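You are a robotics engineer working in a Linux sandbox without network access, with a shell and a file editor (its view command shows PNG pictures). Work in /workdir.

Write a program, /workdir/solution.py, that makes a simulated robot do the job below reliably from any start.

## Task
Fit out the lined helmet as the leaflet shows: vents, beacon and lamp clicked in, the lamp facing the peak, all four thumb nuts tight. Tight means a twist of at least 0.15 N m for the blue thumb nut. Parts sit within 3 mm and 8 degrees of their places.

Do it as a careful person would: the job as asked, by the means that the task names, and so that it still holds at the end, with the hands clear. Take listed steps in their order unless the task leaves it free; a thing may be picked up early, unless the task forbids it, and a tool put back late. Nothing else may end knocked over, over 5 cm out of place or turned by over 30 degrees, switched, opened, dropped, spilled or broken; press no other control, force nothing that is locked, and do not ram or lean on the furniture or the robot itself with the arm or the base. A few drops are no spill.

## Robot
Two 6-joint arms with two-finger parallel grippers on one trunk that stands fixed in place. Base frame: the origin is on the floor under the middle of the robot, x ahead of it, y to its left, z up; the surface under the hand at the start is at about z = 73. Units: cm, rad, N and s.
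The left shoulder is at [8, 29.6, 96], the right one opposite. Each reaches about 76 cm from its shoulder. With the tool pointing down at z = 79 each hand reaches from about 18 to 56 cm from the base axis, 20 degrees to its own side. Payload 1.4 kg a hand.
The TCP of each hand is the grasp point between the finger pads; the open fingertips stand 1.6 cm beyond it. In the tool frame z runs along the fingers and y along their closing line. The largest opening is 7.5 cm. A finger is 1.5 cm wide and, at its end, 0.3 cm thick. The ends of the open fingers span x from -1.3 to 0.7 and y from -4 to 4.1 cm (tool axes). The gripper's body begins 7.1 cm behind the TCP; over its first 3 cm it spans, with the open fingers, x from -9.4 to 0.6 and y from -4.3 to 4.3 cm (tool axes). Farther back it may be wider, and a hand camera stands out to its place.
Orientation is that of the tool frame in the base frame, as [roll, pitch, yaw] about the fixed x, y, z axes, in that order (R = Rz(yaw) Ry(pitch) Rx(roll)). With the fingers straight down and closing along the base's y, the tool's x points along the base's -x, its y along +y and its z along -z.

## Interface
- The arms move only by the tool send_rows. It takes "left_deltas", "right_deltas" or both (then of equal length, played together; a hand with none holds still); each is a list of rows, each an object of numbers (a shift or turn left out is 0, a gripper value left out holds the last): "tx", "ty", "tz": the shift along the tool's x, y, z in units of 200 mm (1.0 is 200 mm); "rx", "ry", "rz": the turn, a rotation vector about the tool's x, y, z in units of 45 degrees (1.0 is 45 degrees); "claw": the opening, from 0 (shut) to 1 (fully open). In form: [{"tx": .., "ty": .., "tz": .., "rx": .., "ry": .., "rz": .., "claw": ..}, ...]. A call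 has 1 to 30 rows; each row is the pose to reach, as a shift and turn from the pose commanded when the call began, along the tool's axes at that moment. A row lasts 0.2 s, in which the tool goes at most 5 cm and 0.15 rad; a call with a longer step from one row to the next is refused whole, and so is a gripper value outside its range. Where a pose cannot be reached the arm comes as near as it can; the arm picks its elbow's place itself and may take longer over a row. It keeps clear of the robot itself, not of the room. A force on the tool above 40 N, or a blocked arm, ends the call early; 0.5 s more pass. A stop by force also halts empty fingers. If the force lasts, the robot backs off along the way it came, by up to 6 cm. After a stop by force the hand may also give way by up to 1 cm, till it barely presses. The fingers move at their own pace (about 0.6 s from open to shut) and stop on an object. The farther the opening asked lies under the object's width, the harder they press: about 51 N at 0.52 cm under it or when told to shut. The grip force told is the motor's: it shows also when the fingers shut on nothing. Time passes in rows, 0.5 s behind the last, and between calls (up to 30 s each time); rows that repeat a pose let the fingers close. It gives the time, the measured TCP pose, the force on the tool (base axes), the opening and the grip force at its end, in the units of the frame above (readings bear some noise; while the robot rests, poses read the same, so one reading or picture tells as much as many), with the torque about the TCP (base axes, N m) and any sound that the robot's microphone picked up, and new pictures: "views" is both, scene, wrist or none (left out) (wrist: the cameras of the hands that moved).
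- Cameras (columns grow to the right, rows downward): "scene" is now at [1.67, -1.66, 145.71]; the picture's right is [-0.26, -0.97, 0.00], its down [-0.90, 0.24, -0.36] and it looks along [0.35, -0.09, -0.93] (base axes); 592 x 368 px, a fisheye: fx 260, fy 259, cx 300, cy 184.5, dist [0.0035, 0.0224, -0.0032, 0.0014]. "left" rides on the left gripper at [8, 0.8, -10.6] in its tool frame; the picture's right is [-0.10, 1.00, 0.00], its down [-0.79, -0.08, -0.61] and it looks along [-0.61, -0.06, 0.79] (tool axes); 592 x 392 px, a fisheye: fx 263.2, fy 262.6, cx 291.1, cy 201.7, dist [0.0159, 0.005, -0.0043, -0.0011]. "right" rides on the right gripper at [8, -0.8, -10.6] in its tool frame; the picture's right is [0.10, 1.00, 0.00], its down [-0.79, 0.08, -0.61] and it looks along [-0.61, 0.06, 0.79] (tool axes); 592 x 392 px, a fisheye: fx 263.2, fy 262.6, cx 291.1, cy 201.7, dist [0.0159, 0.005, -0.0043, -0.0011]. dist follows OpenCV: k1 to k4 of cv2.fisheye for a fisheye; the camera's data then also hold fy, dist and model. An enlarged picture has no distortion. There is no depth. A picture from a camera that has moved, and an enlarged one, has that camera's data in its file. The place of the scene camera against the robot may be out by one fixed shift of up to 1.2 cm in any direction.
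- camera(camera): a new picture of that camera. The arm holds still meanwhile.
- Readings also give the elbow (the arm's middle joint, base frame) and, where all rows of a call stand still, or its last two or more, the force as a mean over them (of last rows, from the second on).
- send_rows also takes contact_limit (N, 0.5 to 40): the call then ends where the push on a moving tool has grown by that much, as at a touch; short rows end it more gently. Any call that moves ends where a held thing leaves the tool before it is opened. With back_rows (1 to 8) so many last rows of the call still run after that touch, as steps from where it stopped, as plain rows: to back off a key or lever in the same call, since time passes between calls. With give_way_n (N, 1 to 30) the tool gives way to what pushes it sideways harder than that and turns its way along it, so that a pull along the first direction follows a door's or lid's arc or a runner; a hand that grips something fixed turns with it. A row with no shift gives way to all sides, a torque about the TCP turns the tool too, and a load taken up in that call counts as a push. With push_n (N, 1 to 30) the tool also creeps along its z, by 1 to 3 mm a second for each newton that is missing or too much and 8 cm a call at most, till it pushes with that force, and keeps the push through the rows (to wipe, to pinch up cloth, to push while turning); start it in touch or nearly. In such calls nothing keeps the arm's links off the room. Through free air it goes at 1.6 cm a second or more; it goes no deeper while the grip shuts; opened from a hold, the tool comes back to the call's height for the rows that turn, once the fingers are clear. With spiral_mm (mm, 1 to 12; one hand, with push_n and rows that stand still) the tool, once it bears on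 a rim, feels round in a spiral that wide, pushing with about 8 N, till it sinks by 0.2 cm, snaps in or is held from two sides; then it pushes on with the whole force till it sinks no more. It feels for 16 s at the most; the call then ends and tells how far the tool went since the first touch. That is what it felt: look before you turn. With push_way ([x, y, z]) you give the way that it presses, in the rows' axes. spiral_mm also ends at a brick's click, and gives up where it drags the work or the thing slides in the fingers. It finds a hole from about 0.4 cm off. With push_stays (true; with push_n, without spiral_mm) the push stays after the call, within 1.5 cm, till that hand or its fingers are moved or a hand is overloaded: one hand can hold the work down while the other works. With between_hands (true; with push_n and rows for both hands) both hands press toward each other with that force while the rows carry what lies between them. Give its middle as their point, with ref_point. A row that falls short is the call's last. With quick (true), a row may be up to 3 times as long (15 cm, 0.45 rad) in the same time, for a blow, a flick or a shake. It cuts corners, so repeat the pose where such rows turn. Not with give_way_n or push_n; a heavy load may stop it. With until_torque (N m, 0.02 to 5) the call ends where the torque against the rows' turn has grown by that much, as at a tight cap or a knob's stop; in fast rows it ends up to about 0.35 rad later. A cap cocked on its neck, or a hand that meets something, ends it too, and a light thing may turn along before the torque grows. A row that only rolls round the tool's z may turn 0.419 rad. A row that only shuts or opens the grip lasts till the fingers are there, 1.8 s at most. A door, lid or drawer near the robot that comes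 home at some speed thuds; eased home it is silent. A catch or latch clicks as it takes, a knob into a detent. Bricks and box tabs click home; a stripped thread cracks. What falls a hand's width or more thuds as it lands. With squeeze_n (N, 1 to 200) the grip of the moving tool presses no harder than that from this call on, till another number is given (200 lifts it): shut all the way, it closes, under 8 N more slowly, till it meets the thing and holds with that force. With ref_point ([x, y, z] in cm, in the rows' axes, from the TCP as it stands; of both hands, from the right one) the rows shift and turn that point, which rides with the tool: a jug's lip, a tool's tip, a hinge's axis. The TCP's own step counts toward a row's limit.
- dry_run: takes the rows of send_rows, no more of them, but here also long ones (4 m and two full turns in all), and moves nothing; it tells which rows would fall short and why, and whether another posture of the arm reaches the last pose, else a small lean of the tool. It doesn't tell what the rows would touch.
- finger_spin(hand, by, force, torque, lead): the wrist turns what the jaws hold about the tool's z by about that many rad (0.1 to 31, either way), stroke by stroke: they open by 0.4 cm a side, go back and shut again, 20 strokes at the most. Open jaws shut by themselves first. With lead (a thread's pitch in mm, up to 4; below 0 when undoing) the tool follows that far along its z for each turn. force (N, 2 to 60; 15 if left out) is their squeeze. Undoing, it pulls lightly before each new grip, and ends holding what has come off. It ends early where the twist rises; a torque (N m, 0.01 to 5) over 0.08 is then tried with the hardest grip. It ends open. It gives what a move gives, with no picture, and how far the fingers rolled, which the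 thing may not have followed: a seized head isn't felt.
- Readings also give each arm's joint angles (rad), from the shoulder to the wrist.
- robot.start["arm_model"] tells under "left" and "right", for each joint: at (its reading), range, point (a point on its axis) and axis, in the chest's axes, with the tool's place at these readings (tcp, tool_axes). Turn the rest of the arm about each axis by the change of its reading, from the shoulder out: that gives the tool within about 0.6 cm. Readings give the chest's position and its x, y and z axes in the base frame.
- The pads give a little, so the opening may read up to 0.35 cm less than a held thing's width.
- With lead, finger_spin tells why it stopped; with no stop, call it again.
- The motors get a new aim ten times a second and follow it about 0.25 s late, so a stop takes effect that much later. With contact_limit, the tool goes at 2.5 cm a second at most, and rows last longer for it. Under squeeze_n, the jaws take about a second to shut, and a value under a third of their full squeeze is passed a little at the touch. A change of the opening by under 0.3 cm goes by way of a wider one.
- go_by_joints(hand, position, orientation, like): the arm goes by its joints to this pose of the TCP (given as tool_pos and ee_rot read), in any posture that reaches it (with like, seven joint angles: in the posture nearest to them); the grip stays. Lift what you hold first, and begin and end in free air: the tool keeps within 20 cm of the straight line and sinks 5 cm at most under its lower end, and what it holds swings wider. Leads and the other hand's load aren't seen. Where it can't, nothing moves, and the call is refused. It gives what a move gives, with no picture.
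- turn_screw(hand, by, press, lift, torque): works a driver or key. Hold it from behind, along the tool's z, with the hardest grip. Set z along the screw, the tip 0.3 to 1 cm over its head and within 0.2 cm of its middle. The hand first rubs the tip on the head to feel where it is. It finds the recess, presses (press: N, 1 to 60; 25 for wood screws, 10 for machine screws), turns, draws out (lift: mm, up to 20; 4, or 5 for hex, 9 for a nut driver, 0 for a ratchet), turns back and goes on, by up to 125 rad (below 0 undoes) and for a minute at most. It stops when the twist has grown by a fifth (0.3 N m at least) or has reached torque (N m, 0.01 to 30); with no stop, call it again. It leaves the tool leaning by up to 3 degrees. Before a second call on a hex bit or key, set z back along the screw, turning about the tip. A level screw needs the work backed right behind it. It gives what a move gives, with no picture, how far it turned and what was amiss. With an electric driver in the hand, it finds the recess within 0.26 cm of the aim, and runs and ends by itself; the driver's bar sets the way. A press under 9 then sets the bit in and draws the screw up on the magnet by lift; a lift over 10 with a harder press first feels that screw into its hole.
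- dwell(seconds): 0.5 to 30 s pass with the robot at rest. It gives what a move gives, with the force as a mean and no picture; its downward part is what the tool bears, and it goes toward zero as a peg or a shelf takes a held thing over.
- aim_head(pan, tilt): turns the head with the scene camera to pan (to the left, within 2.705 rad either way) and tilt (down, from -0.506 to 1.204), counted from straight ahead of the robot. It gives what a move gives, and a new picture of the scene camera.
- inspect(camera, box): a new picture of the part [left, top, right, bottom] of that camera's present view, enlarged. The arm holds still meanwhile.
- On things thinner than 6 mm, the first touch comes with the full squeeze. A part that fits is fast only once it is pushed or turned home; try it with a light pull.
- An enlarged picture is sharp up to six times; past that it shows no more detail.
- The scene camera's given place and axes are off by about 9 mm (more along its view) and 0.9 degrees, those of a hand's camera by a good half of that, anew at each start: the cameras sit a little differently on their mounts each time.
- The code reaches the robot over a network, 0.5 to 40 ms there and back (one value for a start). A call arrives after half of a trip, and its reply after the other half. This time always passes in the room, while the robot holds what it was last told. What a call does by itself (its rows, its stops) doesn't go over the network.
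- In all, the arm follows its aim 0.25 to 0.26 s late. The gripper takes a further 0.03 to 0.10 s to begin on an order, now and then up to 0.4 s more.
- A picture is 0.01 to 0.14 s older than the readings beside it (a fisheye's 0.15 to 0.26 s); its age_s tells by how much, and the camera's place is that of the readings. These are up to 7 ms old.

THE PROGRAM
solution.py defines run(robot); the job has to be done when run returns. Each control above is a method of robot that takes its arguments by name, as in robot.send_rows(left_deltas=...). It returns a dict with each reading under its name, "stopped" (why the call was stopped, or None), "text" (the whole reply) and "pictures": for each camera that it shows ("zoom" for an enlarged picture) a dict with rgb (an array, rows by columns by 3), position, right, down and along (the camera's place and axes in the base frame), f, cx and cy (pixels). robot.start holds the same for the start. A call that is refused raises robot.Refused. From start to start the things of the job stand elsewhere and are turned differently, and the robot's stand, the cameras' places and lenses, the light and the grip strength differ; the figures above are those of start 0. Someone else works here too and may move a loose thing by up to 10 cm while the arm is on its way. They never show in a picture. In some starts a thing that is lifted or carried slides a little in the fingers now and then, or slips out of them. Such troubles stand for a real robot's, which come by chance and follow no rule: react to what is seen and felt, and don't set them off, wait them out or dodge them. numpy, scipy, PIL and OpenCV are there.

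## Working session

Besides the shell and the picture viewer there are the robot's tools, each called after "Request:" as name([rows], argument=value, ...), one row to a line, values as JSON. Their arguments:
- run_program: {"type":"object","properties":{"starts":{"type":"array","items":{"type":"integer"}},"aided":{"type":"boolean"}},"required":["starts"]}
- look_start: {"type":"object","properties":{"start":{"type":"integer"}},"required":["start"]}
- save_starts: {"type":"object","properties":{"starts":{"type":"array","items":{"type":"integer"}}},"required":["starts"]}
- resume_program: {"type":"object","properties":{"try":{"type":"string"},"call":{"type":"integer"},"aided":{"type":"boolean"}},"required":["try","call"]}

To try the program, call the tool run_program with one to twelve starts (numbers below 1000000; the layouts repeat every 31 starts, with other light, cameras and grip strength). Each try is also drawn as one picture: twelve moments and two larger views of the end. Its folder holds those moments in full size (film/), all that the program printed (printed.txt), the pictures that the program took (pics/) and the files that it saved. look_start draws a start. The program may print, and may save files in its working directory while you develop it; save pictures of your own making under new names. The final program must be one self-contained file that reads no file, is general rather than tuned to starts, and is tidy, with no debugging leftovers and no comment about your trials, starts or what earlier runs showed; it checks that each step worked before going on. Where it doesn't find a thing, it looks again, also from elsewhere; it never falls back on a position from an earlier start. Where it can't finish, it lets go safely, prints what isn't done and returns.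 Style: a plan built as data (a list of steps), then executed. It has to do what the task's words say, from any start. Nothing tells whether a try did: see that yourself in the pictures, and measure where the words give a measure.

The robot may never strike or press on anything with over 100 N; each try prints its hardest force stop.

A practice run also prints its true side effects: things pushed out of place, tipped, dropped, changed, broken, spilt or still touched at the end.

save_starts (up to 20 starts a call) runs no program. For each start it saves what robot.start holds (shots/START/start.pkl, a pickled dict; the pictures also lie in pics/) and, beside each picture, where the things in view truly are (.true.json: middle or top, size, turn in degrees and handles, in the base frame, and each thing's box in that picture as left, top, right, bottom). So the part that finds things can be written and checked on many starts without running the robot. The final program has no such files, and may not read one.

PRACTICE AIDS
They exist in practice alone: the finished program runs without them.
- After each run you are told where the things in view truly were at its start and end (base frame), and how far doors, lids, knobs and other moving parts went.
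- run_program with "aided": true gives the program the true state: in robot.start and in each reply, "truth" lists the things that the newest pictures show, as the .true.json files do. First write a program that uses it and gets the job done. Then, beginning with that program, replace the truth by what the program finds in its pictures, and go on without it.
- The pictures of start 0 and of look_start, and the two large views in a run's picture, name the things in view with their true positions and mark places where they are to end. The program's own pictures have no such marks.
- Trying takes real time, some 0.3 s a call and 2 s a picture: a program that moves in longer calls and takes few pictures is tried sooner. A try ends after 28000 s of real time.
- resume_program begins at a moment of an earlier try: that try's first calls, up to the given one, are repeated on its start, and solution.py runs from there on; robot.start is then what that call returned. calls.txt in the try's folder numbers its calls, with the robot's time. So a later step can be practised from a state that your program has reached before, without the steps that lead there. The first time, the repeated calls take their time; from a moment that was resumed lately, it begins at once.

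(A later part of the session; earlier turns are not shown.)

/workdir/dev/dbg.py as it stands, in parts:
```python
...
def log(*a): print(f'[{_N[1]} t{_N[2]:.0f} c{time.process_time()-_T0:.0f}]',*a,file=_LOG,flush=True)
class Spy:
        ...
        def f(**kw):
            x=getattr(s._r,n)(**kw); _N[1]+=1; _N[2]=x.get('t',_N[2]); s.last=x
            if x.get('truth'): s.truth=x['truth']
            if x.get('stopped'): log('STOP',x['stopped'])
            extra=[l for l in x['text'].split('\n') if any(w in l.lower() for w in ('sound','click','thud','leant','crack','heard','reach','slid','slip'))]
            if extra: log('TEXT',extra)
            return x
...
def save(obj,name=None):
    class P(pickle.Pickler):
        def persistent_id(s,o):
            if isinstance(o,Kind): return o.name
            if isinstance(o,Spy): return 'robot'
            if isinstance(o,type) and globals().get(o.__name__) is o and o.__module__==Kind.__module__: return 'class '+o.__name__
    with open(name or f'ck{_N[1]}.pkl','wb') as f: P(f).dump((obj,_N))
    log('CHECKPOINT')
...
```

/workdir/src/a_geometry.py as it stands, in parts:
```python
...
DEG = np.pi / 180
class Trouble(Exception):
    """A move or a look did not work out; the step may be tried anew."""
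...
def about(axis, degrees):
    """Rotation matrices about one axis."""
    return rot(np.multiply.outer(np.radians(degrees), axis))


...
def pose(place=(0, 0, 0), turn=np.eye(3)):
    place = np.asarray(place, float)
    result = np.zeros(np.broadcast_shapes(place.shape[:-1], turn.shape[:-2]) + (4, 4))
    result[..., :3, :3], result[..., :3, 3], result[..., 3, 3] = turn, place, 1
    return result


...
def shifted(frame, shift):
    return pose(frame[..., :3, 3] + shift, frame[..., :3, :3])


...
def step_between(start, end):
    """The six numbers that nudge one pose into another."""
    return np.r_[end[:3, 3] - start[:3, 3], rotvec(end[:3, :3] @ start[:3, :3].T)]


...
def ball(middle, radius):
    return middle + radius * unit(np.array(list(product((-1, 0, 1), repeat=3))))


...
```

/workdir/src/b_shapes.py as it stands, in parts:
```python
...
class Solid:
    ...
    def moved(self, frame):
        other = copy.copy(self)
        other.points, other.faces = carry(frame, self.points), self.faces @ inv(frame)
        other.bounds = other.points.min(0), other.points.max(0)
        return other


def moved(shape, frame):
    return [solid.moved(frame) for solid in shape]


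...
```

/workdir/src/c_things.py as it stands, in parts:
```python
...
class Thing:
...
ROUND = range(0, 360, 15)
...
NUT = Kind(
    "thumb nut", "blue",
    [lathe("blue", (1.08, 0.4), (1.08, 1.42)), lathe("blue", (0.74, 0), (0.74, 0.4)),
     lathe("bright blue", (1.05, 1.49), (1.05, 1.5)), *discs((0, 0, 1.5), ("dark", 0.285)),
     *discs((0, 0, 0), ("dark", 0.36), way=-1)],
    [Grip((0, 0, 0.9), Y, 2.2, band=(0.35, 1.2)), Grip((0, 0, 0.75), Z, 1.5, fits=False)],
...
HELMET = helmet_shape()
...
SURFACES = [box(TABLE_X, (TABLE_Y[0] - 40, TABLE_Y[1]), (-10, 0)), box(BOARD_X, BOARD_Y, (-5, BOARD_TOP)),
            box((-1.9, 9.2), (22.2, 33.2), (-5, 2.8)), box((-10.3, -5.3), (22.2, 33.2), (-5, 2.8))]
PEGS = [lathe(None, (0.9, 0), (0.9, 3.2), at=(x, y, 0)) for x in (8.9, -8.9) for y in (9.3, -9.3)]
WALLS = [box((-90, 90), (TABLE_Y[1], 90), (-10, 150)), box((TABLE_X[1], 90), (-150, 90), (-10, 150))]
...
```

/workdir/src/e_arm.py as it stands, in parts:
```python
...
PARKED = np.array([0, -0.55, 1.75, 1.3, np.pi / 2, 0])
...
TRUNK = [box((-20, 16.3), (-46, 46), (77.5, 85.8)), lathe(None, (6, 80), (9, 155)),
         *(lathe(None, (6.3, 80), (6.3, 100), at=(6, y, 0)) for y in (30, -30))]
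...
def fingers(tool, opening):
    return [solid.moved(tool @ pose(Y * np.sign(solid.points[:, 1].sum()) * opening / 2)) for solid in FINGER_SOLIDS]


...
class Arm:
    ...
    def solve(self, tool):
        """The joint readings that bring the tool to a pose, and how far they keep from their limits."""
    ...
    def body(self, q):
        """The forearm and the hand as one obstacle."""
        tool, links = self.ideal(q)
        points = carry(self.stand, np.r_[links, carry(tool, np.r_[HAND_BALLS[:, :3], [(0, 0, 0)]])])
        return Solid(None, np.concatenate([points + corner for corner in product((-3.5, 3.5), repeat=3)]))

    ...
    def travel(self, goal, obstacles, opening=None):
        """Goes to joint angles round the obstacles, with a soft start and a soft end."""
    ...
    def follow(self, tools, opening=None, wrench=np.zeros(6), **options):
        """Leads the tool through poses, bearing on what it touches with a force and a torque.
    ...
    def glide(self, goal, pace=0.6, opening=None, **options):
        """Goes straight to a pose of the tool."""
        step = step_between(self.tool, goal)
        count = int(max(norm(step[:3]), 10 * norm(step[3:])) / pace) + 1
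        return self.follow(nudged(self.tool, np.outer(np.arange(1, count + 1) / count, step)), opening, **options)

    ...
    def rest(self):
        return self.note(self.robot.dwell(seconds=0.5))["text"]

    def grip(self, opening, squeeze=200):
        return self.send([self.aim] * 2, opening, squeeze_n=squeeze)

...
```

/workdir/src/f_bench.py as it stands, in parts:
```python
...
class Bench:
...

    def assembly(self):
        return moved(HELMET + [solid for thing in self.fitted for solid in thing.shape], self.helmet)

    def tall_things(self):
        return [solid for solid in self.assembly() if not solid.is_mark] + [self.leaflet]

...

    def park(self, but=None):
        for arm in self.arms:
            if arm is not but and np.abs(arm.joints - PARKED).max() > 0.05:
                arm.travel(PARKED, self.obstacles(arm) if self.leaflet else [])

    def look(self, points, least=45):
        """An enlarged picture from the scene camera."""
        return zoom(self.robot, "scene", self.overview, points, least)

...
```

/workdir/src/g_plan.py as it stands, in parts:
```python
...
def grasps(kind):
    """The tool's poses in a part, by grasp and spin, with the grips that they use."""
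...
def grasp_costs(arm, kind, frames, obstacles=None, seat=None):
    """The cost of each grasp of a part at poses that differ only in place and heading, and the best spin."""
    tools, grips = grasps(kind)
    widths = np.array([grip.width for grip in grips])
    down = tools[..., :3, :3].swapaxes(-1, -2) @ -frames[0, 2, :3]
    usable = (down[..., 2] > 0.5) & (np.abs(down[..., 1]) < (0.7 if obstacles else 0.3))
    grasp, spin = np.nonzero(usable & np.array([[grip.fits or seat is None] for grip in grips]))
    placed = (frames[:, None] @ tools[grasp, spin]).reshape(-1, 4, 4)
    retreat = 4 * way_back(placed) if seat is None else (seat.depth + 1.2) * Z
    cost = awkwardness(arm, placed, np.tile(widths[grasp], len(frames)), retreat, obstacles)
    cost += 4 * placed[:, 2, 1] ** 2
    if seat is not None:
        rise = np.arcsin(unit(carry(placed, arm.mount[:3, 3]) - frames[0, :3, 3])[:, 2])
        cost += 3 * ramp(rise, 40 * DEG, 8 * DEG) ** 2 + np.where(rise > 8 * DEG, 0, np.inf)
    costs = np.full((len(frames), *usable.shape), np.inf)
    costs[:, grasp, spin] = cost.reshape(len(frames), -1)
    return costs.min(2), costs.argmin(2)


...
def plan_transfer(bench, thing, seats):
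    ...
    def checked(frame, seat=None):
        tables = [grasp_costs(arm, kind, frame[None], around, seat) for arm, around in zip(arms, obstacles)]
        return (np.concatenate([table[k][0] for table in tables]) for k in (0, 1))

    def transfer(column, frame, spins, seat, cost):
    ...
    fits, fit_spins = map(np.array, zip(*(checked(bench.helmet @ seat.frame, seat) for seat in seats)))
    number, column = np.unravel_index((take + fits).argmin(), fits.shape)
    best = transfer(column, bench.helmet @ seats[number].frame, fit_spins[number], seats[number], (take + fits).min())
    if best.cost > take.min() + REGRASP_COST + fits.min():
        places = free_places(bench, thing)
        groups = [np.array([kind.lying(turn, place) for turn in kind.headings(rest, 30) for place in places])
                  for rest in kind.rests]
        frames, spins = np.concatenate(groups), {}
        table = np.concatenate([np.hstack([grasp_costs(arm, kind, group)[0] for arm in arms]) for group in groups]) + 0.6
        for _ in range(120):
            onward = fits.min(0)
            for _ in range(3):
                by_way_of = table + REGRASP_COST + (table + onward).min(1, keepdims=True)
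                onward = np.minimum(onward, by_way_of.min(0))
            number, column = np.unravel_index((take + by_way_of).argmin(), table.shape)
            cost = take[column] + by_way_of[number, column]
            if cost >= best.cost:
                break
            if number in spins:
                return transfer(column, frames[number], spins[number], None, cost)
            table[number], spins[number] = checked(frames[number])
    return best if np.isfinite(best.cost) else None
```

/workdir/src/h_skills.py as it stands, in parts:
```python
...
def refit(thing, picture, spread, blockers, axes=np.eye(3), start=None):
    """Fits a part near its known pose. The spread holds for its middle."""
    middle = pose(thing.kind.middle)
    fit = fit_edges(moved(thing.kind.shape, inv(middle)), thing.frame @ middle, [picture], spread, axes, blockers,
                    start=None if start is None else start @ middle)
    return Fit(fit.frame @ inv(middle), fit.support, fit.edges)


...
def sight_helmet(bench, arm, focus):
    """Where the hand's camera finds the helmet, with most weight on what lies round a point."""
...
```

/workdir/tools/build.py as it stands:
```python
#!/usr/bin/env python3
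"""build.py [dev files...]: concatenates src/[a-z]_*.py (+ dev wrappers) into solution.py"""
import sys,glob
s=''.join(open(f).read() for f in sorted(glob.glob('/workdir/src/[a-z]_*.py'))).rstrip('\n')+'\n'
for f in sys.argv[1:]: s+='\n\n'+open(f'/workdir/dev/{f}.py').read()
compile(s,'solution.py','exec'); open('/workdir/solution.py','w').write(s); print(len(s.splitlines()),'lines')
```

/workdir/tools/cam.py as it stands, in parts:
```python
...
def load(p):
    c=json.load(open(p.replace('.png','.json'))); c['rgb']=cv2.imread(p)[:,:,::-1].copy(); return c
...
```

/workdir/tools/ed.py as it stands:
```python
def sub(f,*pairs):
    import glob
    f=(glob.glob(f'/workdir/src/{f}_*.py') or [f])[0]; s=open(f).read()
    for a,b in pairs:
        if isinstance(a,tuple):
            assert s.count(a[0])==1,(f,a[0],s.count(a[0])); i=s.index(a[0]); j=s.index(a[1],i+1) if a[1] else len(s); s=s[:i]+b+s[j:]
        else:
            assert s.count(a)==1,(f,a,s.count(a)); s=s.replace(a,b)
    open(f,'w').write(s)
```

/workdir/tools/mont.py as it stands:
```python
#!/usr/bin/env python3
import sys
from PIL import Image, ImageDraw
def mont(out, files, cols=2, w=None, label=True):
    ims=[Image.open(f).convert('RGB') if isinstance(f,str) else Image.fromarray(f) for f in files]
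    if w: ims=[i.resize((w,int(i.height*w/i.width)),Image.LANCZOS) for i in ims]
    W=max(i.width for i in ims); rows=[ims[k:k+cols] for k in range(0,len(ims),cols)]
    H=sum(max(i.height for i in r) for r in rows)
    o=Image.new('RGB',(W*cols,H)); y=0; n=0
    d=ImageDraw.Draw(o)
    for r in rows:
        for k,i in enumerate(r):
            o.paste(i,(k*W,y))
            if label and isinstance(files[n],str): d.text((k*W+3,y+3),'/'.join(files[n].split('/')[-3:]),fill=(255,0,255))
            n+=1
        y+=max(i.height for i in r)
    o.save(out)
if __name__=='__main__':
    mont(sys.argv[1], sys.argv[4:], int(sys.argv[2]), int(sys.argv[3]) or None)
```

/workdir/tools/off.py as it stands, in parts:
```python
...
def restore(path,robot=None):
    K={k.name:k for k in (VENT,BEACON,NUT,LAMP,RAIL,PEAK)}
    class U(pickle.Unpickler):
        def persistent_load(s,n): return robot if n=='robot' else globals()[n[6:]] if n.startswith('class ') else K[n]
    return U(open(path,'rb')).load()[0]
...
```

Request:
resume_program(try="012_start15", call=166)

```text
start 15: the program ran to its end; ended at 244 s after 29 calls; force stops 0; side effects: fit nut1 is still touched; picture: runs/015_start15/film.png
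truly, at the start (base frame, cm): lamp rail middle [31.8, -42.0, 74.3], turned -88.0 degrees; helmet peak middle [43.4, -35.0, 75.7], turned -158.0 degrees; vent plug middle [23.2, 25.8, 75.1], turned 164.0 degrees; vent plug middle [27.2, 39.8, 73.9], turned -109.0 degrees; vent plug middle [23.1, 34.8, 75.1], turned -88.0 degrees; red beacon middle [36.1, 37.6, 74.7], turned 75.0 degrees; blue thumb nut middle [24.2, -10.0, 74.9], turned -100.0 degrees; blue thumb nut middle [42.3, -21.9, 74.9], turned -114.0 degrees; blue thumb nut middle [37.0, -24.1, 74.9], turned -177.0 degrees; blue thumb nut middle [23.4, -16.2, 74.9], turned 91.0 degrees; helmet lamp middle [30.6, 20.0, 76.1], turned 88.0 degrees; lined helmet middle [37.5, 0.0, 81.9], turned -90.0 degrees; helmet kit board middle [35.0, -2.0, 74.4], turned -90.0 degrees
truly, at the end (base frame, cm): lamp rail middle [37.4, 0.0, 88.2], turned 90.0 degrees; helmet peak middle [37.4, -12.8, 87.2], turned -90.0 degrees; vent plug middle [23.2, 25.8, 75.1], turned 164.0 degrees; vent plug middle [27.2, 39.8, 73.9], turned -109.0 degrees; vent plug middle [23.1, 34.8, 75.1], turned -88.0 degrees; vent plug middle [51.5, -4.1, 73.9], turned -172.0 degrees; red beacon middle [36.1, 37.6, 74.7], turned 75.0 degrees; blue thumb nut middle [24.2, -10.0, 74.9], turned -100.0 degrees; blue thumb nut middle [37.5, -4.2, 89.9], turned 42.0 degrees; blue thumb nut middle [37.0, -24.1, 74.9], turned -177.0 degrees; blue thumb nut middle [23.4, -16.2, 74.9], turned 91.0 degrees; helmet lamp middle [30.6, 20.0, 76.1], turned 88.0 degrees; lined helmet middle [37.5, 0.0, 81.9], turned -90.0 degrees; helmet kit board middle [35.0, -2.0, 74.4], turned -90.0 degrees; helmet leaflet middle [69.6, -31.0, 86.3], turned -104.0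 degrees
[78, 195, 244.4]
```

```bash
cd /workdir && R=runs/015_start15; grep -v ' helmet ' $R/log.txt | cut -c1-220; python3 tools/mont.py tmp/m.jpg 4 400 $R/o0{67,72,76,77}.jpg
```

```text
[166 t206 c0] PLAN thumb nut [  4.81 -21.91   1.96] tilt 1 yaw 2 right w2.2 cost 0.5 pitch -14->-15 seat thumb nut [ 0.   -4.2  16.45] tilt 0 yaw -165
[169 t213 c1] locate thumb nut [  4.75 -22.16   1.73] tilt 1 yaw 105 sup 0.92 n148 o67
[171 t216 c1]  refit [-0.03  0.08 -0.04  0.37  0.74  0.08] sup 0.89 n150 o68
[173 t218 c2]  refit [-0.07  0.13 -0.06  0.23  0.86 -0.07] sup 0.88 n154 o69
[174 t219 c2]  inch [ 0.   0.2 -0.1] got [-0.26  0.28 -0.19]
[175 t219 c2]  refit [ 0.05 -0.04 -0.03 -0.09  0.44  0.22] sup 0.91 n150 o70
[176 t220 c2]  inch [ 0.31 -0.12  0.06] got [ 0.41 -0.13  0.08]
[177 t220 c2]  refit [ 0.05 -0.05 -0.02 -0.27  0.3  -0.03] sup 0.93 n152 o71
[178 t223 c2]  grip (0,) {'squeeze': 12} 2.09
[179 t224 c2]  grip (0,) {} 2.04
[181 t226 c2]  refit [0.04 0.02 0.04 0.09 0.32 0.03] sup 0.95 n127 o72
[185 t235 c2]  refit [ 0.01 -0.   -0.01  0.08 -0.05  0.02] sup 0.94 n126 o73
[187 t237 c2]  offset [ 0.   -0.02 -1.36]
[188 t238 c2]  inch [0.03 0.02 0.  ] got [-0.03  0.02 -0.02]
[189 t238 c2]  offset [-0.   -0.02 -1.35]
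[190 t239 c2]  inch [-0.06 -0.09 -0.7 ] got [-0.06 -0.14 -0.75]
[191 t239 c2]  offset [ 0.11  0.02 -0.6 ]
[191 t239 c2] F [-1.1  -0.5  -0.1   0.    0.04  0.01]
[193 t241 c2]  offset [ 0.03 -0.02 -0.33]
[193 t241 c2] F [-2.3  -2.    1.6   0.32 -0.55  0.02]
[193 t241 c2] CHECKPOINT
[193 t241 c2] range -35 10
[194 t242 c2] turn 15 F [-0.3  -2.6   3.8   0.03  0.12  0.09] est [ 2.06  3.11 -2.47 -0.68  0.54 -0.43] err [ 0.14 -0.08  0.02 -0.03 -0.29 -0.16]
[195 t244 c2] turn 35 F [-8.8  -8.1  -0.2   0.2  -0.35  0.04] est [ 4.32  5.55 -1.43 -1.16  1.05 -0.79] err [ 0.05  0.11  0.03  0.13 -0.51 -0.39]
```

View /workdir/tmp/m.jpg

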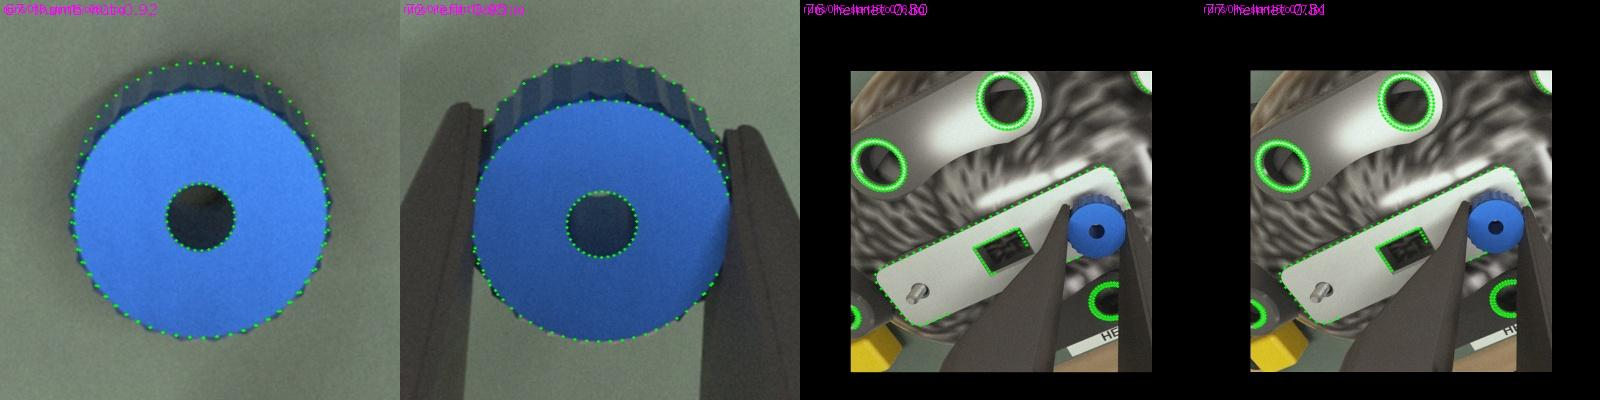

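```bash
cd /workdir && python3 - <<'E'
import sys; sys.path.insert(0,'tools')
from ed import sub
sub('g',('''The cost of each grasp of a part at poses that differ only in place and heading, and the best spin."""''','''The cost of each grasp and spin of a part, at poses that differ only in place and heading."""'''),
("    return costs.min(2), costs.argmin(2)\n","    return costs\n"),
('''        tables = [grasp_costs(arm, kind, frame[None], around, seat) for arm, around in zip(arms, obstacles)]
        return (np.concatenate([table[k][0] for table in tables]) for k in (0, 1))
''','''        costs = np.vstack([grasp_costs(arm, kind, frame[None], around, seat)[0] for arm, around in zip(arms, obstacles)])
        return costs.min(1), costs.argmin(1)
'''),
('''        table = np.concatenate([np.hstack([grasp_costs(arm, kind, group)[0] for arm in arms]) for group in groups]) + 0.6
''','''        table = np.block([[grasp_costs(arm, kind, group).min(2) for arm in arms] for group in groups]) + 0.6
'''),
("    return best if np.isfinite(best.cost) else None\n",'''    return best if np.isfinite(best.cost) else None


def plan_stroke(bench, nut, seat):
    """The arm that best turns a nut on its stud, and the tool's poses in the nut through one clockwise stroke."""
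    tools, choices = grasps(NUT)[0], []
    for arm in bench.arms:
        costs = grasp_costs(arm, NUT, bench.helmet @ seat.frame[None], bench.obstacles(arm, but=nut, parked=True), seat)[0]
        for count in range(2, 10):
            windows = np.arange(len(ROUND))[:, None] - np.arange(count)
            total = costs[:, windows].mean(2) + 0.3 * costs[:, windows].max(2) + 8 / (count - 1)
            grasp, first = np.unravel_index(total.argmin(), total.shape)
            choices.append((total.min(), arm, pose(turn=about(Z, range(0, 14 - 15 * count, -5))) @ tools[grasp, first]))
    cost, arm, stroke = min(choices, key=lambda choice: choice[0])
    if not np.isfinite(cost):
        raise Trouble("no hand can turn the thumb nut")
    return arm, stroke
'''))
sub('f',(("    def assembly(self):","    def park("),'''    def tall_things(self, but=None):
        shape = HELMET + [solid for thing in self.fitted if thing is not but for solid in thing.shape]
        return moved([solid for solid in shape if not solid.is_mark], self.helmet) + [self.leaflet]

    def obstacles(self, arm, but=None, parked=False):
        others = [other.body(PARKED if parked else other.joints) for other in self.arms if other is not arm]
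        loose = [solid for thing in self.loose if thing is not but for solid in thing.shape]
        return SURFACES + PEGS + WALLS + moved(TRUNK, arm.stand) + self.tall_things(but) + others + loose

'''))
E
cat > dev/t6.py <<'E'
def run(robot):
    robot=Spy(robot); b,tr=restore('/workdir/runs/015_start15/ck193.pkl',robot); a=tr.arm; seat=tr.seat
    a.load=None; a.glide(a.tool); a.grip(3.4); a.glide(shifted(a.tool,2.5*Z))
    nut=Thing(NUT,shifted(seat.frame,.4*Z)); b.fitted.append(nut)
    a,S=plan_stroke(b,nut,seat); log(a.name,len(S),'pitch',np.arctan2(-S[0,2,0],-S[0,2,2])/DEG); b.park(but=a)
    a.travel(a.solve(shifted(nut.frame,2.5*Z)@S[0])[0],b.obstacles(a),3.6); b.fitted=[]
    def see():
        H=sight_helmet(b,a,nut.middle); t=Thing(NUT,H@nut.frame); f=refit(t,a.look(ball(t.middle,2)),[.03,.03,.3]+[.05]*3,fingers(a.tool,a.opening))
        nut.frame[2,3]=(inv(H)@f.frame)[2,3]
        robot.camera(camera=a.name)
        tt=[x for x in robot.truth if 'nut' in str(x)]
        log('NUT at',(inv(H)@f.frame)[:3,3],[{k:v for k,v in x.items() if k in('middle','turn','tilt','top','turn_deg','turned')} or x for x in tt if x.get('middle',[0,0,99])[2]>85]); return H@nut.frame
    for sq in [6]*12+[10,10,15,15,25,25,200,200]:
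        P=see(); a.glide(P@S[0]); a.grip(0,squeeze=sq)
        for part in np.array_split(S,2):
            a.follow(P@part,wrench=np.r_[-2*Z,0,0,0])
            log('   sq',sq,'F',a.wrench,'lag',(a.aim-a.joints)[3:]*1e3,a.opening,robot.last[a.name+'_finger_force'])
        a.grip(3.4); a.follow(P@S[::-1]); save((b,a,S,nut))
    see()
    print(_N)
E
python3 tools/build.py dbg t6
```

```text
1472 lines
```

Request:
resume_program(try="015_start15", call=193, aided=true)

```text
start 15: the program ran to its end; ended at 589 s after 187 calls; force stops 0; side effects: none; picture: runs/016_start15/film.png
truly, at the start (base frame, cm): lamp rail middle [31.8, -42.0, 74.3], turned -88.0 degrees; helmet peak middle [43.4, -35.0, 75.7], turned -158.0 degrees; vent plug middle [23.2, 25.8, 75.1], turned 164.0 degrees; vent plug middle [27.2, 39.8, 73.9], turned -109.0 degrees; vent plug middle [23.1, 34.8, 75.1], turned -88.0 degrees; red beacon middle [36.1, 37.6, 74.7], turned 75.0 degrees; blue thumb nut middle [24.2, -10.0, 74.9], turned -100.0 degrees; blue thumb nut middle [42.3, -21.9, 74.9], turned -114.0 degrees; blue thumb nut middle [37.0, -24.1, 74.9], turned -177.0 degrees; blue thumb nut middle [23.4, -16.2, 74.9], turned 91.0 degrees; helmet lamp middle [30.6, 20.0, 76.1], turned 88.0 degrees; lined helmet middle [37.5, 0.0, 81.9], turned -90.0 degrees; helmet kit board middle [35.0, -2.0, 74.4], turned -90.0 degrees
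truly, at the end (base frame, cm): lamp rail middle [37.4, 0.1, 88.2], turned 84.0 degrees; helmet peak middle [36.2, -12.6, 87.2], turned -96.0 degrees; vent plug middle [23.2, 25.8, 75.1], turned 164.0 degrees; vent plug middle [27.2, 39.8, 73.9], turned -109.0 degrees; vent plug middle [23.1, 34.8, 75.1], turned -88.0 degrees; vent plug middle [51.5, -4.1, 73.9], turned -172.0 degrees; red beacon middle [36.1, 37.6, 74.7], turned 75.0 degrees; blue thumb nut middle [24.2, -10.0, 74.9], turned -100.0 degrees; blue thumb nut middle [37.0, -4.1, 89.4], turned -24.0 degrees; blue thumb nut middle [37.0, -24.1, 74.9], turned -177.0 degrees; blue thumb nut middle [23.4, -16.2, 74.9], turned 91.0 degrees; helmet lamp middle [30.6, 20.0, 76.1], turned 88.0 degrees; lined helmet middle [37.4, 0.1, 81.9], turned -96.0 degrees; helmet kit board middle [35.0, -2.0, 74.4], turned -90.0 degrees; helmet leaflet middle [69.6, -31.0, 86.3], turned -104.0 degrees
[120, 380, 588.9]
```

```bash
cd /workdir && R=runs/016_start15; grep -v ' helmet \| refit \| grip \|CHECK' $R/log.txt | sed 's/  */ /g; s/ t[0-9]* c[0-9]*//' | cut -c1-150
```

```text
[196] right 25 pitch 15.000000000000002
[200] NUT at [-0. -4.18 16.15] [{'tilt': 0}, {'tilt': 0}, {'tilt': 0}, {'tilt': 0}]
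[203] sq 6 F [ 1.8 0.1 0.1 -0.03 0.03 0.05] lag [ 0.27 5.1 11.67] 2.16 7.7
[204] sq 6 F [-1.7 -2.5 -0.6 0.11 -0.02 0.06] lag [11.9 3.62 6.97] 2.14 7.3
[209] NUT at [-0. -4.19 16.13] [{'tilt': 0}, {'tilt': 0}, {'tilt': 0}, {'tilt': 0}]
[212] sq 6 F [-0.1 -0.5 -0.1 0.04 -0.05 0.02] lag [-8.55 5.18 3.76] 2.16 7.1
[213] sq 6 F [-5.4 -4.5 -0.5 0.09 -0.03 0.1 ] lag [5.58 6.62 8.36] 2.14 6.6
[218] NUT at [ 0.01 -4.19 16.09] [{'tilt': 0}, {'tilt': 0}, {'tilt': 0}, {'tilt': 0}]
[221] sq 6 F [2.7 1.7 3.6 0.05 0.02 0.04] lag [-2.91 5.22 6.08] 2.13 7.7
[222] sq 6 F [-1.6 -2. 1.5 0.08 0.01 0.06] lag [ 2.18 4.3 10.74] 2.11 6.4
[227] NUT at [ 0.01 -4.19 16.06] [{'tilt': 0}, {'tilt': 0}, {'tilt': 0}, {'tilt': 0}]
[230] sq 6 F [ 2.8 1.1 2.3 -0.01 0. 0.06] lag [7.02 4.26 6.91] 2.11 4.8
[231] sq 6 F [-4.2 -4.1 -0.7 0.11 -0.04 0.08] lag [ 6.06 -1.65 6.48] 2.11 4.4
[236] NUT at [ 0.01 -4.19 16.05] [{'tilt': 0}, {'tilt': 0}, {'tilt': 0}, {'tilt': 0}]
[239] sq 6 F [ 2.3 1.5 2.8 -0.02 0.05 0.06] lag [-1.22 7.76 12.14] 2.11 6.8
[240] sq 6 F [-1.2 -2. 0.2 0.07 -0.05 0.01] lag [ 3.17 4.74 12.86] 2.11 6.8
[245] NUT at [ 0.01 -4.19 16.02] [{'tilt': 0}, {'tilt': 0}, {'tilt': 0}, {'tilt': 0}]
[248] sq 6 F [ 2.5 1.3 2.2 -0.01 0.05 0.04] lag [2.09 5.5 7.46] 2.11 7.5
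[249] sq 6 F [-2. -2.1 1.3 0.08 -0.02 0.08] lag [5.53 6.43 8.18] 2.11 6.1
[254] NUT at [ 0. -4.18 15.99] [{'tilt': 0}, {'tilt': 0}, {'tilt': 0}, {'tilt': 0}]
[257] sq 6 F [-4.4 -3.5 0.7 0.02 0. 0.1 ] lag [-0.64 2.96 8.89] 2.11 6.4
[258] sq 6 F [-2.5 -1.8 1.2 0.12 -0.03 0.07] lag [2.24 3.76 7.66] 2.11 6.4
[263] NUT at [ 0. -4.17 15.96] [{'tilt': 0}, {'tilt': 0}, {'tilt': 0}, {'tilt': 0}]
[266] sq 6 F [-0.6 -1.8 0.3 -0.04 -0.01 0.07] lag [2.66 5.03 6.24] 2.11 4.5
[267] sq 6 F [-2.2 -2.5 0.6 0.11 0. 0.05] lag [3.33 3.88 9.01] 2.11 4.5
[272] NUT at [ 0. -4.18 15.93] [{'tilt': 0}, {'tilt': 0}, {'tilt': 0}, {'tilt': 0}]
[275] sq 6 F [ 1.3 0.1 2.5 -0.01 0.03 0.1 ] lag [-1.7 4.84 4.63] 2.11 6.7
[276] sq 6 F [-1.2 -1.8 2.2 0.08 -0.01 0.06] lag [13.09 4.66 6.39] 2.11 7.0
[281] NUT at [ 0. -4.18 15.91] [{'tilt': 0}, {'tilt': 0}, {'tilt': 0}, {'tilt': 0}]
[284] sq 6 F [-2.7 -2.1 1.8 0.03 -0.04 0.02] lag [-0.11 5.79 8.52] 2.1 9.5
[285] sq 6 F [-2.1 -2.1 0.6 0.02 -0.05 0.09] lag [2.67 5.61 9.38] 2.1 9.9
[290] NUT at [ 0. -4.18 15.88] [{'tilt': 0}, {'tilt': 0}, {'tilt': 0}, {'tilt': 0}]
[293] sq 6 F [ 2.1 1.1 3.2 -0.01 0.08 0.03] lag [0.01 5.9 5.71] 2.11 6.5
[294] sq 6 F [-2.7 -4.1 2. 0. -0.07 0.07] lag [-0.43 4.81 12.46] 2.11 6.8
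[299] NUT at [-0.01 -4.18 15.81] [{'tilt': 0}, {'tilt': 0}, {'tilt': 0}, {'tilt': 0}]
[302] sq 6 F [ 2.4 1.3 1.9 -0.05 0.07 0.01] lag [3.08 3.61 8.54] 2.1 6.7
[303] sq 6 F [-1.3 -2. 1. 0.05 -0.01 0.05] lag [ 6.97 -2.26 10.04] 2.1 6.7
[308] NUT at [-0.03 -4.19 15.76] [{'tilt': 0}, {'tilt': 0}, {'tilt': 0}, {'tilt': 0}]
[311] sq 10 F [ 0.8 -0.1 2.1 -0.06 -0.03 0.06] lag [-1.92 6.11 11.75] 2.1 11.6
[312] sq 10 F [-2. -1. 0.3 0.07 -0.04 0.04] lag [-0.99 3.92 6.52] 2.1 11.5
[317] NUT at [ 0.02 -4.18 15.81] [{'tilt': 0}, {'tilt': 0}, {'tilt': 0}, {'tilt': 0}]
[320] sq 10 F [ 4.5 2.6 2.4 -0.06 0.05 0.07] lag [-0.8 9.18 11.6 ] 2.1 11.6
[321] sq 10 F [-2.6 -0.9 1.6 -0.02 -0.01 0.04] lag [-0.11 8. 9.31] 2.1 11.5
[326] NUT at [ 0. -4.18 15.77] [{'tilt': 0}, {'tilt': 0}, {'tilt': 0}, {'tilt': 0}]
[329] sq 15 F [ 1.4 0.7 2. -0.04 -0.07 0.03] lag [-2.12 10.7 15.82] 2.1 11.0
[330] sq 15 F [-2.3 -2.5 1.3 0.07 -0.02 0.06] lag [1.75 4.5 4.67] 2.1 11.7
[335] NUT at [-0. -4.18 15.75] [{'tilt': 0}, {'tilt': 0}, {'tilt': 0}, {'tilt': 0}]
[338] sq 15 F [-0.2 -0.4 1.2 -0.08 0.05 0.07] lag [1.55 5.7 8.85] 2.09 10.8
[339] sq 15 F [-1.7 -3. 1.5 0.12 -0.05 0.03] lag [-2.63 0.49 7.7 ] 2.1 10.9
[344] NUT at [-0. -4.18 15.73] [{'tilt': 0}, {'tilt': 0}, {'tilt': 0}, {'tilt': 0}]
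[347] sq 25 F [2.4 0.9 0.7 0.05 0.05 0.05] lag [4.43 3.79 3.14] 2.07 22.2
[348] sq 25 F [-0.6 -0.5 1.7 -0.06 0.1 0.06] lag [13.33 7.54 15.02] 2.07 21.9
[353] NUT at [ 0. -4.19 15.7 ] [{'tilt': 0}, {'tilt': 0}, {'tilt': 0}, {'tilt': 0}]
[356] sq 25 F [ 2. 0.4 1.7 0.09 0.07 -0.01] lag [7.75 5.43 8.33] 2.07 21.9
[357] sq 25 F [-1.7 -1.5 1.1 -0.07 0. 0.05] lag [6.02 2.07 9.17] 2.07 21.6
[362] NUT at [ 0. -4.18 15.67] [{'tilt': 0}, {'tilt': 0}, {'tilt': 0}, {'tilt': 0}]
[365] sq 200 F [2.8 0.6 2.2 0. 0.11 0.49] lag [ 1.88 12.46 54.89] 2.04 58.5
[366] sq 200 F [-1.7 -3.7 1.1 0.33 -0.07 0.64] lag [12.99 12.14 68.73] 2.04 58.4
[371] NUT at [-0.01 -4.19 15.68] [{'tilt': 0}, {'tilt': 0}, {'tilt': 0}, {'tilt': 0}]
[374] sq 200 F [ 2.7 0.4 1.1 -0.03 0.13 0.62] lag [ 3.21 17.49 76.63] 2.06 58.6
[375] sq 200 F [5.6 2.2 4.1 0.36 0.09 0.58] lag [ 3.88 12.83 62.69] 2.04 57.7
[380] NUT at [-0.07 -4.23 16.02] [{'tilt': 0}, {'tilt': 0}, {'tilt': 0}, {'tilt': 0}]
```

```bash
cd /workdir
ls runs/016_start15/*.pkl | tail -3; python3 -c "
import json;d=json.load(open('shots/0/pics/000_scene.true.json'));print(str(d)[:600])"
cat > dev/t7.py <<'E'
def run(robot):
    robot=Spy(robot); b,a,S,nut=restore('/workdir/runs/016_start15/ck359.pkl',robot)
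    def see():
        robot.camera(camera=a.name)
        log([(x['name'][:9],x.get('turn_deg',x.get('turn')),x['middle']) if 'name' in x and 'middle' in x else x for x in robot.truth if ('nut' in str(x) and '89.' in str(x)) or 'lined' in str(x)])
    P=nut.frame; see()
    for sq,ut in [(10,None),(10,None),(18,None),(25,None),(25,None),(32,None),(32,None),(40,None),(200,.3),(200,.3)]:
        a.glide(P@S[0]); a.grip(0,squeeze=sq)
        try:
          for part in np.array_split(S,2):
            a.follow(P@part,wrench=np.r_[-2*Z,0,0,0],**({'until_torque':ut} if ut else {}))
            log('   sq',sq,'F',a.wrench,'lag',(a.aim-a.joints)[3:]*1e3,a.opening,robot.last[a.name+'_finger_force'])
        except Trouble as e: log(robot.last['text'][:900])
        a.rest(); log('   rest',a.wrench)
        a.grip(3.4); k=np.argmin([norm(step_between(a.tool,P@s)[3:]) for s in S]); a.follow(P@S[k::-1]); see()
E
python3 tools/build.py dbg t7
```

```text
runs/016_start15/ck359.pkl
runs/016_start15/ck368.pkl
runs/016_start15/ck377.pkl
{'time_s': 0.0, 'things': [{'name': 'lamp rail', 'centre': [43.0, -31.8, 74.4], 'size': [11.2, 3.2, 0.9], 'yaw': -87.0, 'tilt': 9, 'foot_top_z': [73.0, 75.7], 'box': [342, 121, 374, 135]}, {'name': 'helmet peak', 'centre': [47.5, -18.2, 75.7], 'size': [9.6, 14.4, 3.0], 'yaw': -90.0, 'tilt': 0, 'foot_top_z': [74.2, 77.2], 'box': [298, 110, 331, 145]}, {'name': 'vent plug', 'centre': [26.5, 42.0, 75.1], 'size': [2.6, 2.6, 1.9], 'yaw': -21.0, 'tilt': 0, 'foot_top_z': [74.2, 76.1], 'box': [139, 220, 147, 229]}, {'name': 'vent plug', 'centre': [40.8, 49.9, 73.9], 'size': [2.6, 2.6, 1.9], 'yaw': 13.
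1467 lines
```

Request:
resume_program(try="016_start15", call=359, aided=true)

```text
start 15: the program ran to its end; ended at 720 s after 80 calls; force stops 0; side effects: fit rail is still touched; picture: runs/017_start15/film.png
truly, at the start (base frame, cm): lamp rail middle [31.8, -42.0, 74.3], turned -88.0 degrees; helmet peak middle [43.4, -35.0, 75.7], turned -158.0 degrees; vent plug middle [23.2, 25.8, 75.1], turned 164.0 degrees; vent plug middle [27.2, 39.8, 73.9], turned -109.0 degrees; vent plug middle [23.1, 34.8, 75.1], turned -88.0 degrees; red beacon middle [36.1, 37.6, 74.7], turned 75.0 degrees; blue thumb nut middle [24.2, -10.0, 74.9], turned -100.0 degrees; blue thumb nut middle [42.3, -21.9, 74.9], turned -114.0 degrees; blue thumb nut middle [37.0, -24.1, 74.9], turned -177.0 degrees; blue thumb nut middle [23.4, -16.2, 74.9], turned 91.0 degrees; helmet lamp middle [30.6, 20.0, 76.1], turned 88.0 degrees; lined helmet middle [37.5, 0.0, 81.9], turned -90.0 degrees; helmet kit board middle [35.0, -2.0, 74.4], turned -90.0 degrees
truly, at the end (base frame, cm): lamp rail middle [37.4, -0.3, 88.2], turned 88.0 degrees; helmet peak middle [36.9, -13.0, 87.2], turned -92.0 degrees; vent plug middle [23.2, 25.8, 75.1], turned 164.0 degrees; vent plug middle [27.2, 39.8, 73.9], turned -109.0 degrees; vent plug middle [23.1, 34.8, 75.1], turned -88.0 degrees; vent plug middle [51.5, -4.1, 73.9], turned -172.0 degrees; red beacon middle [36.1, 37.6, 74.7], turned 75.0 degrees; blue thumb nut middle [24.2, -10.0, 74.9], turned -100.0 degrees; blue thumb nut middle [37.3, -4.5, 89.4], turned 8.0 degrees; blue thumb nut middle [37.0, -24.1, 74.9], turned -177.0 degrees; blue thumb nut middle [23.4, -16.2, 74.9], turned 91.0 degrees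; helmet lamp middle [30.6, 20.0, 76.1], turned 88.0 degrees; lined helmet middle [37.4, -0.3, 81.9], turned -92.0 degrees; helmet kit board middle [35.0, -2.0, 74.4], turned -90.0 degrees; helmet leaflet middle [69.6, -31.0, 86.3], turned -104.0 degrees
```

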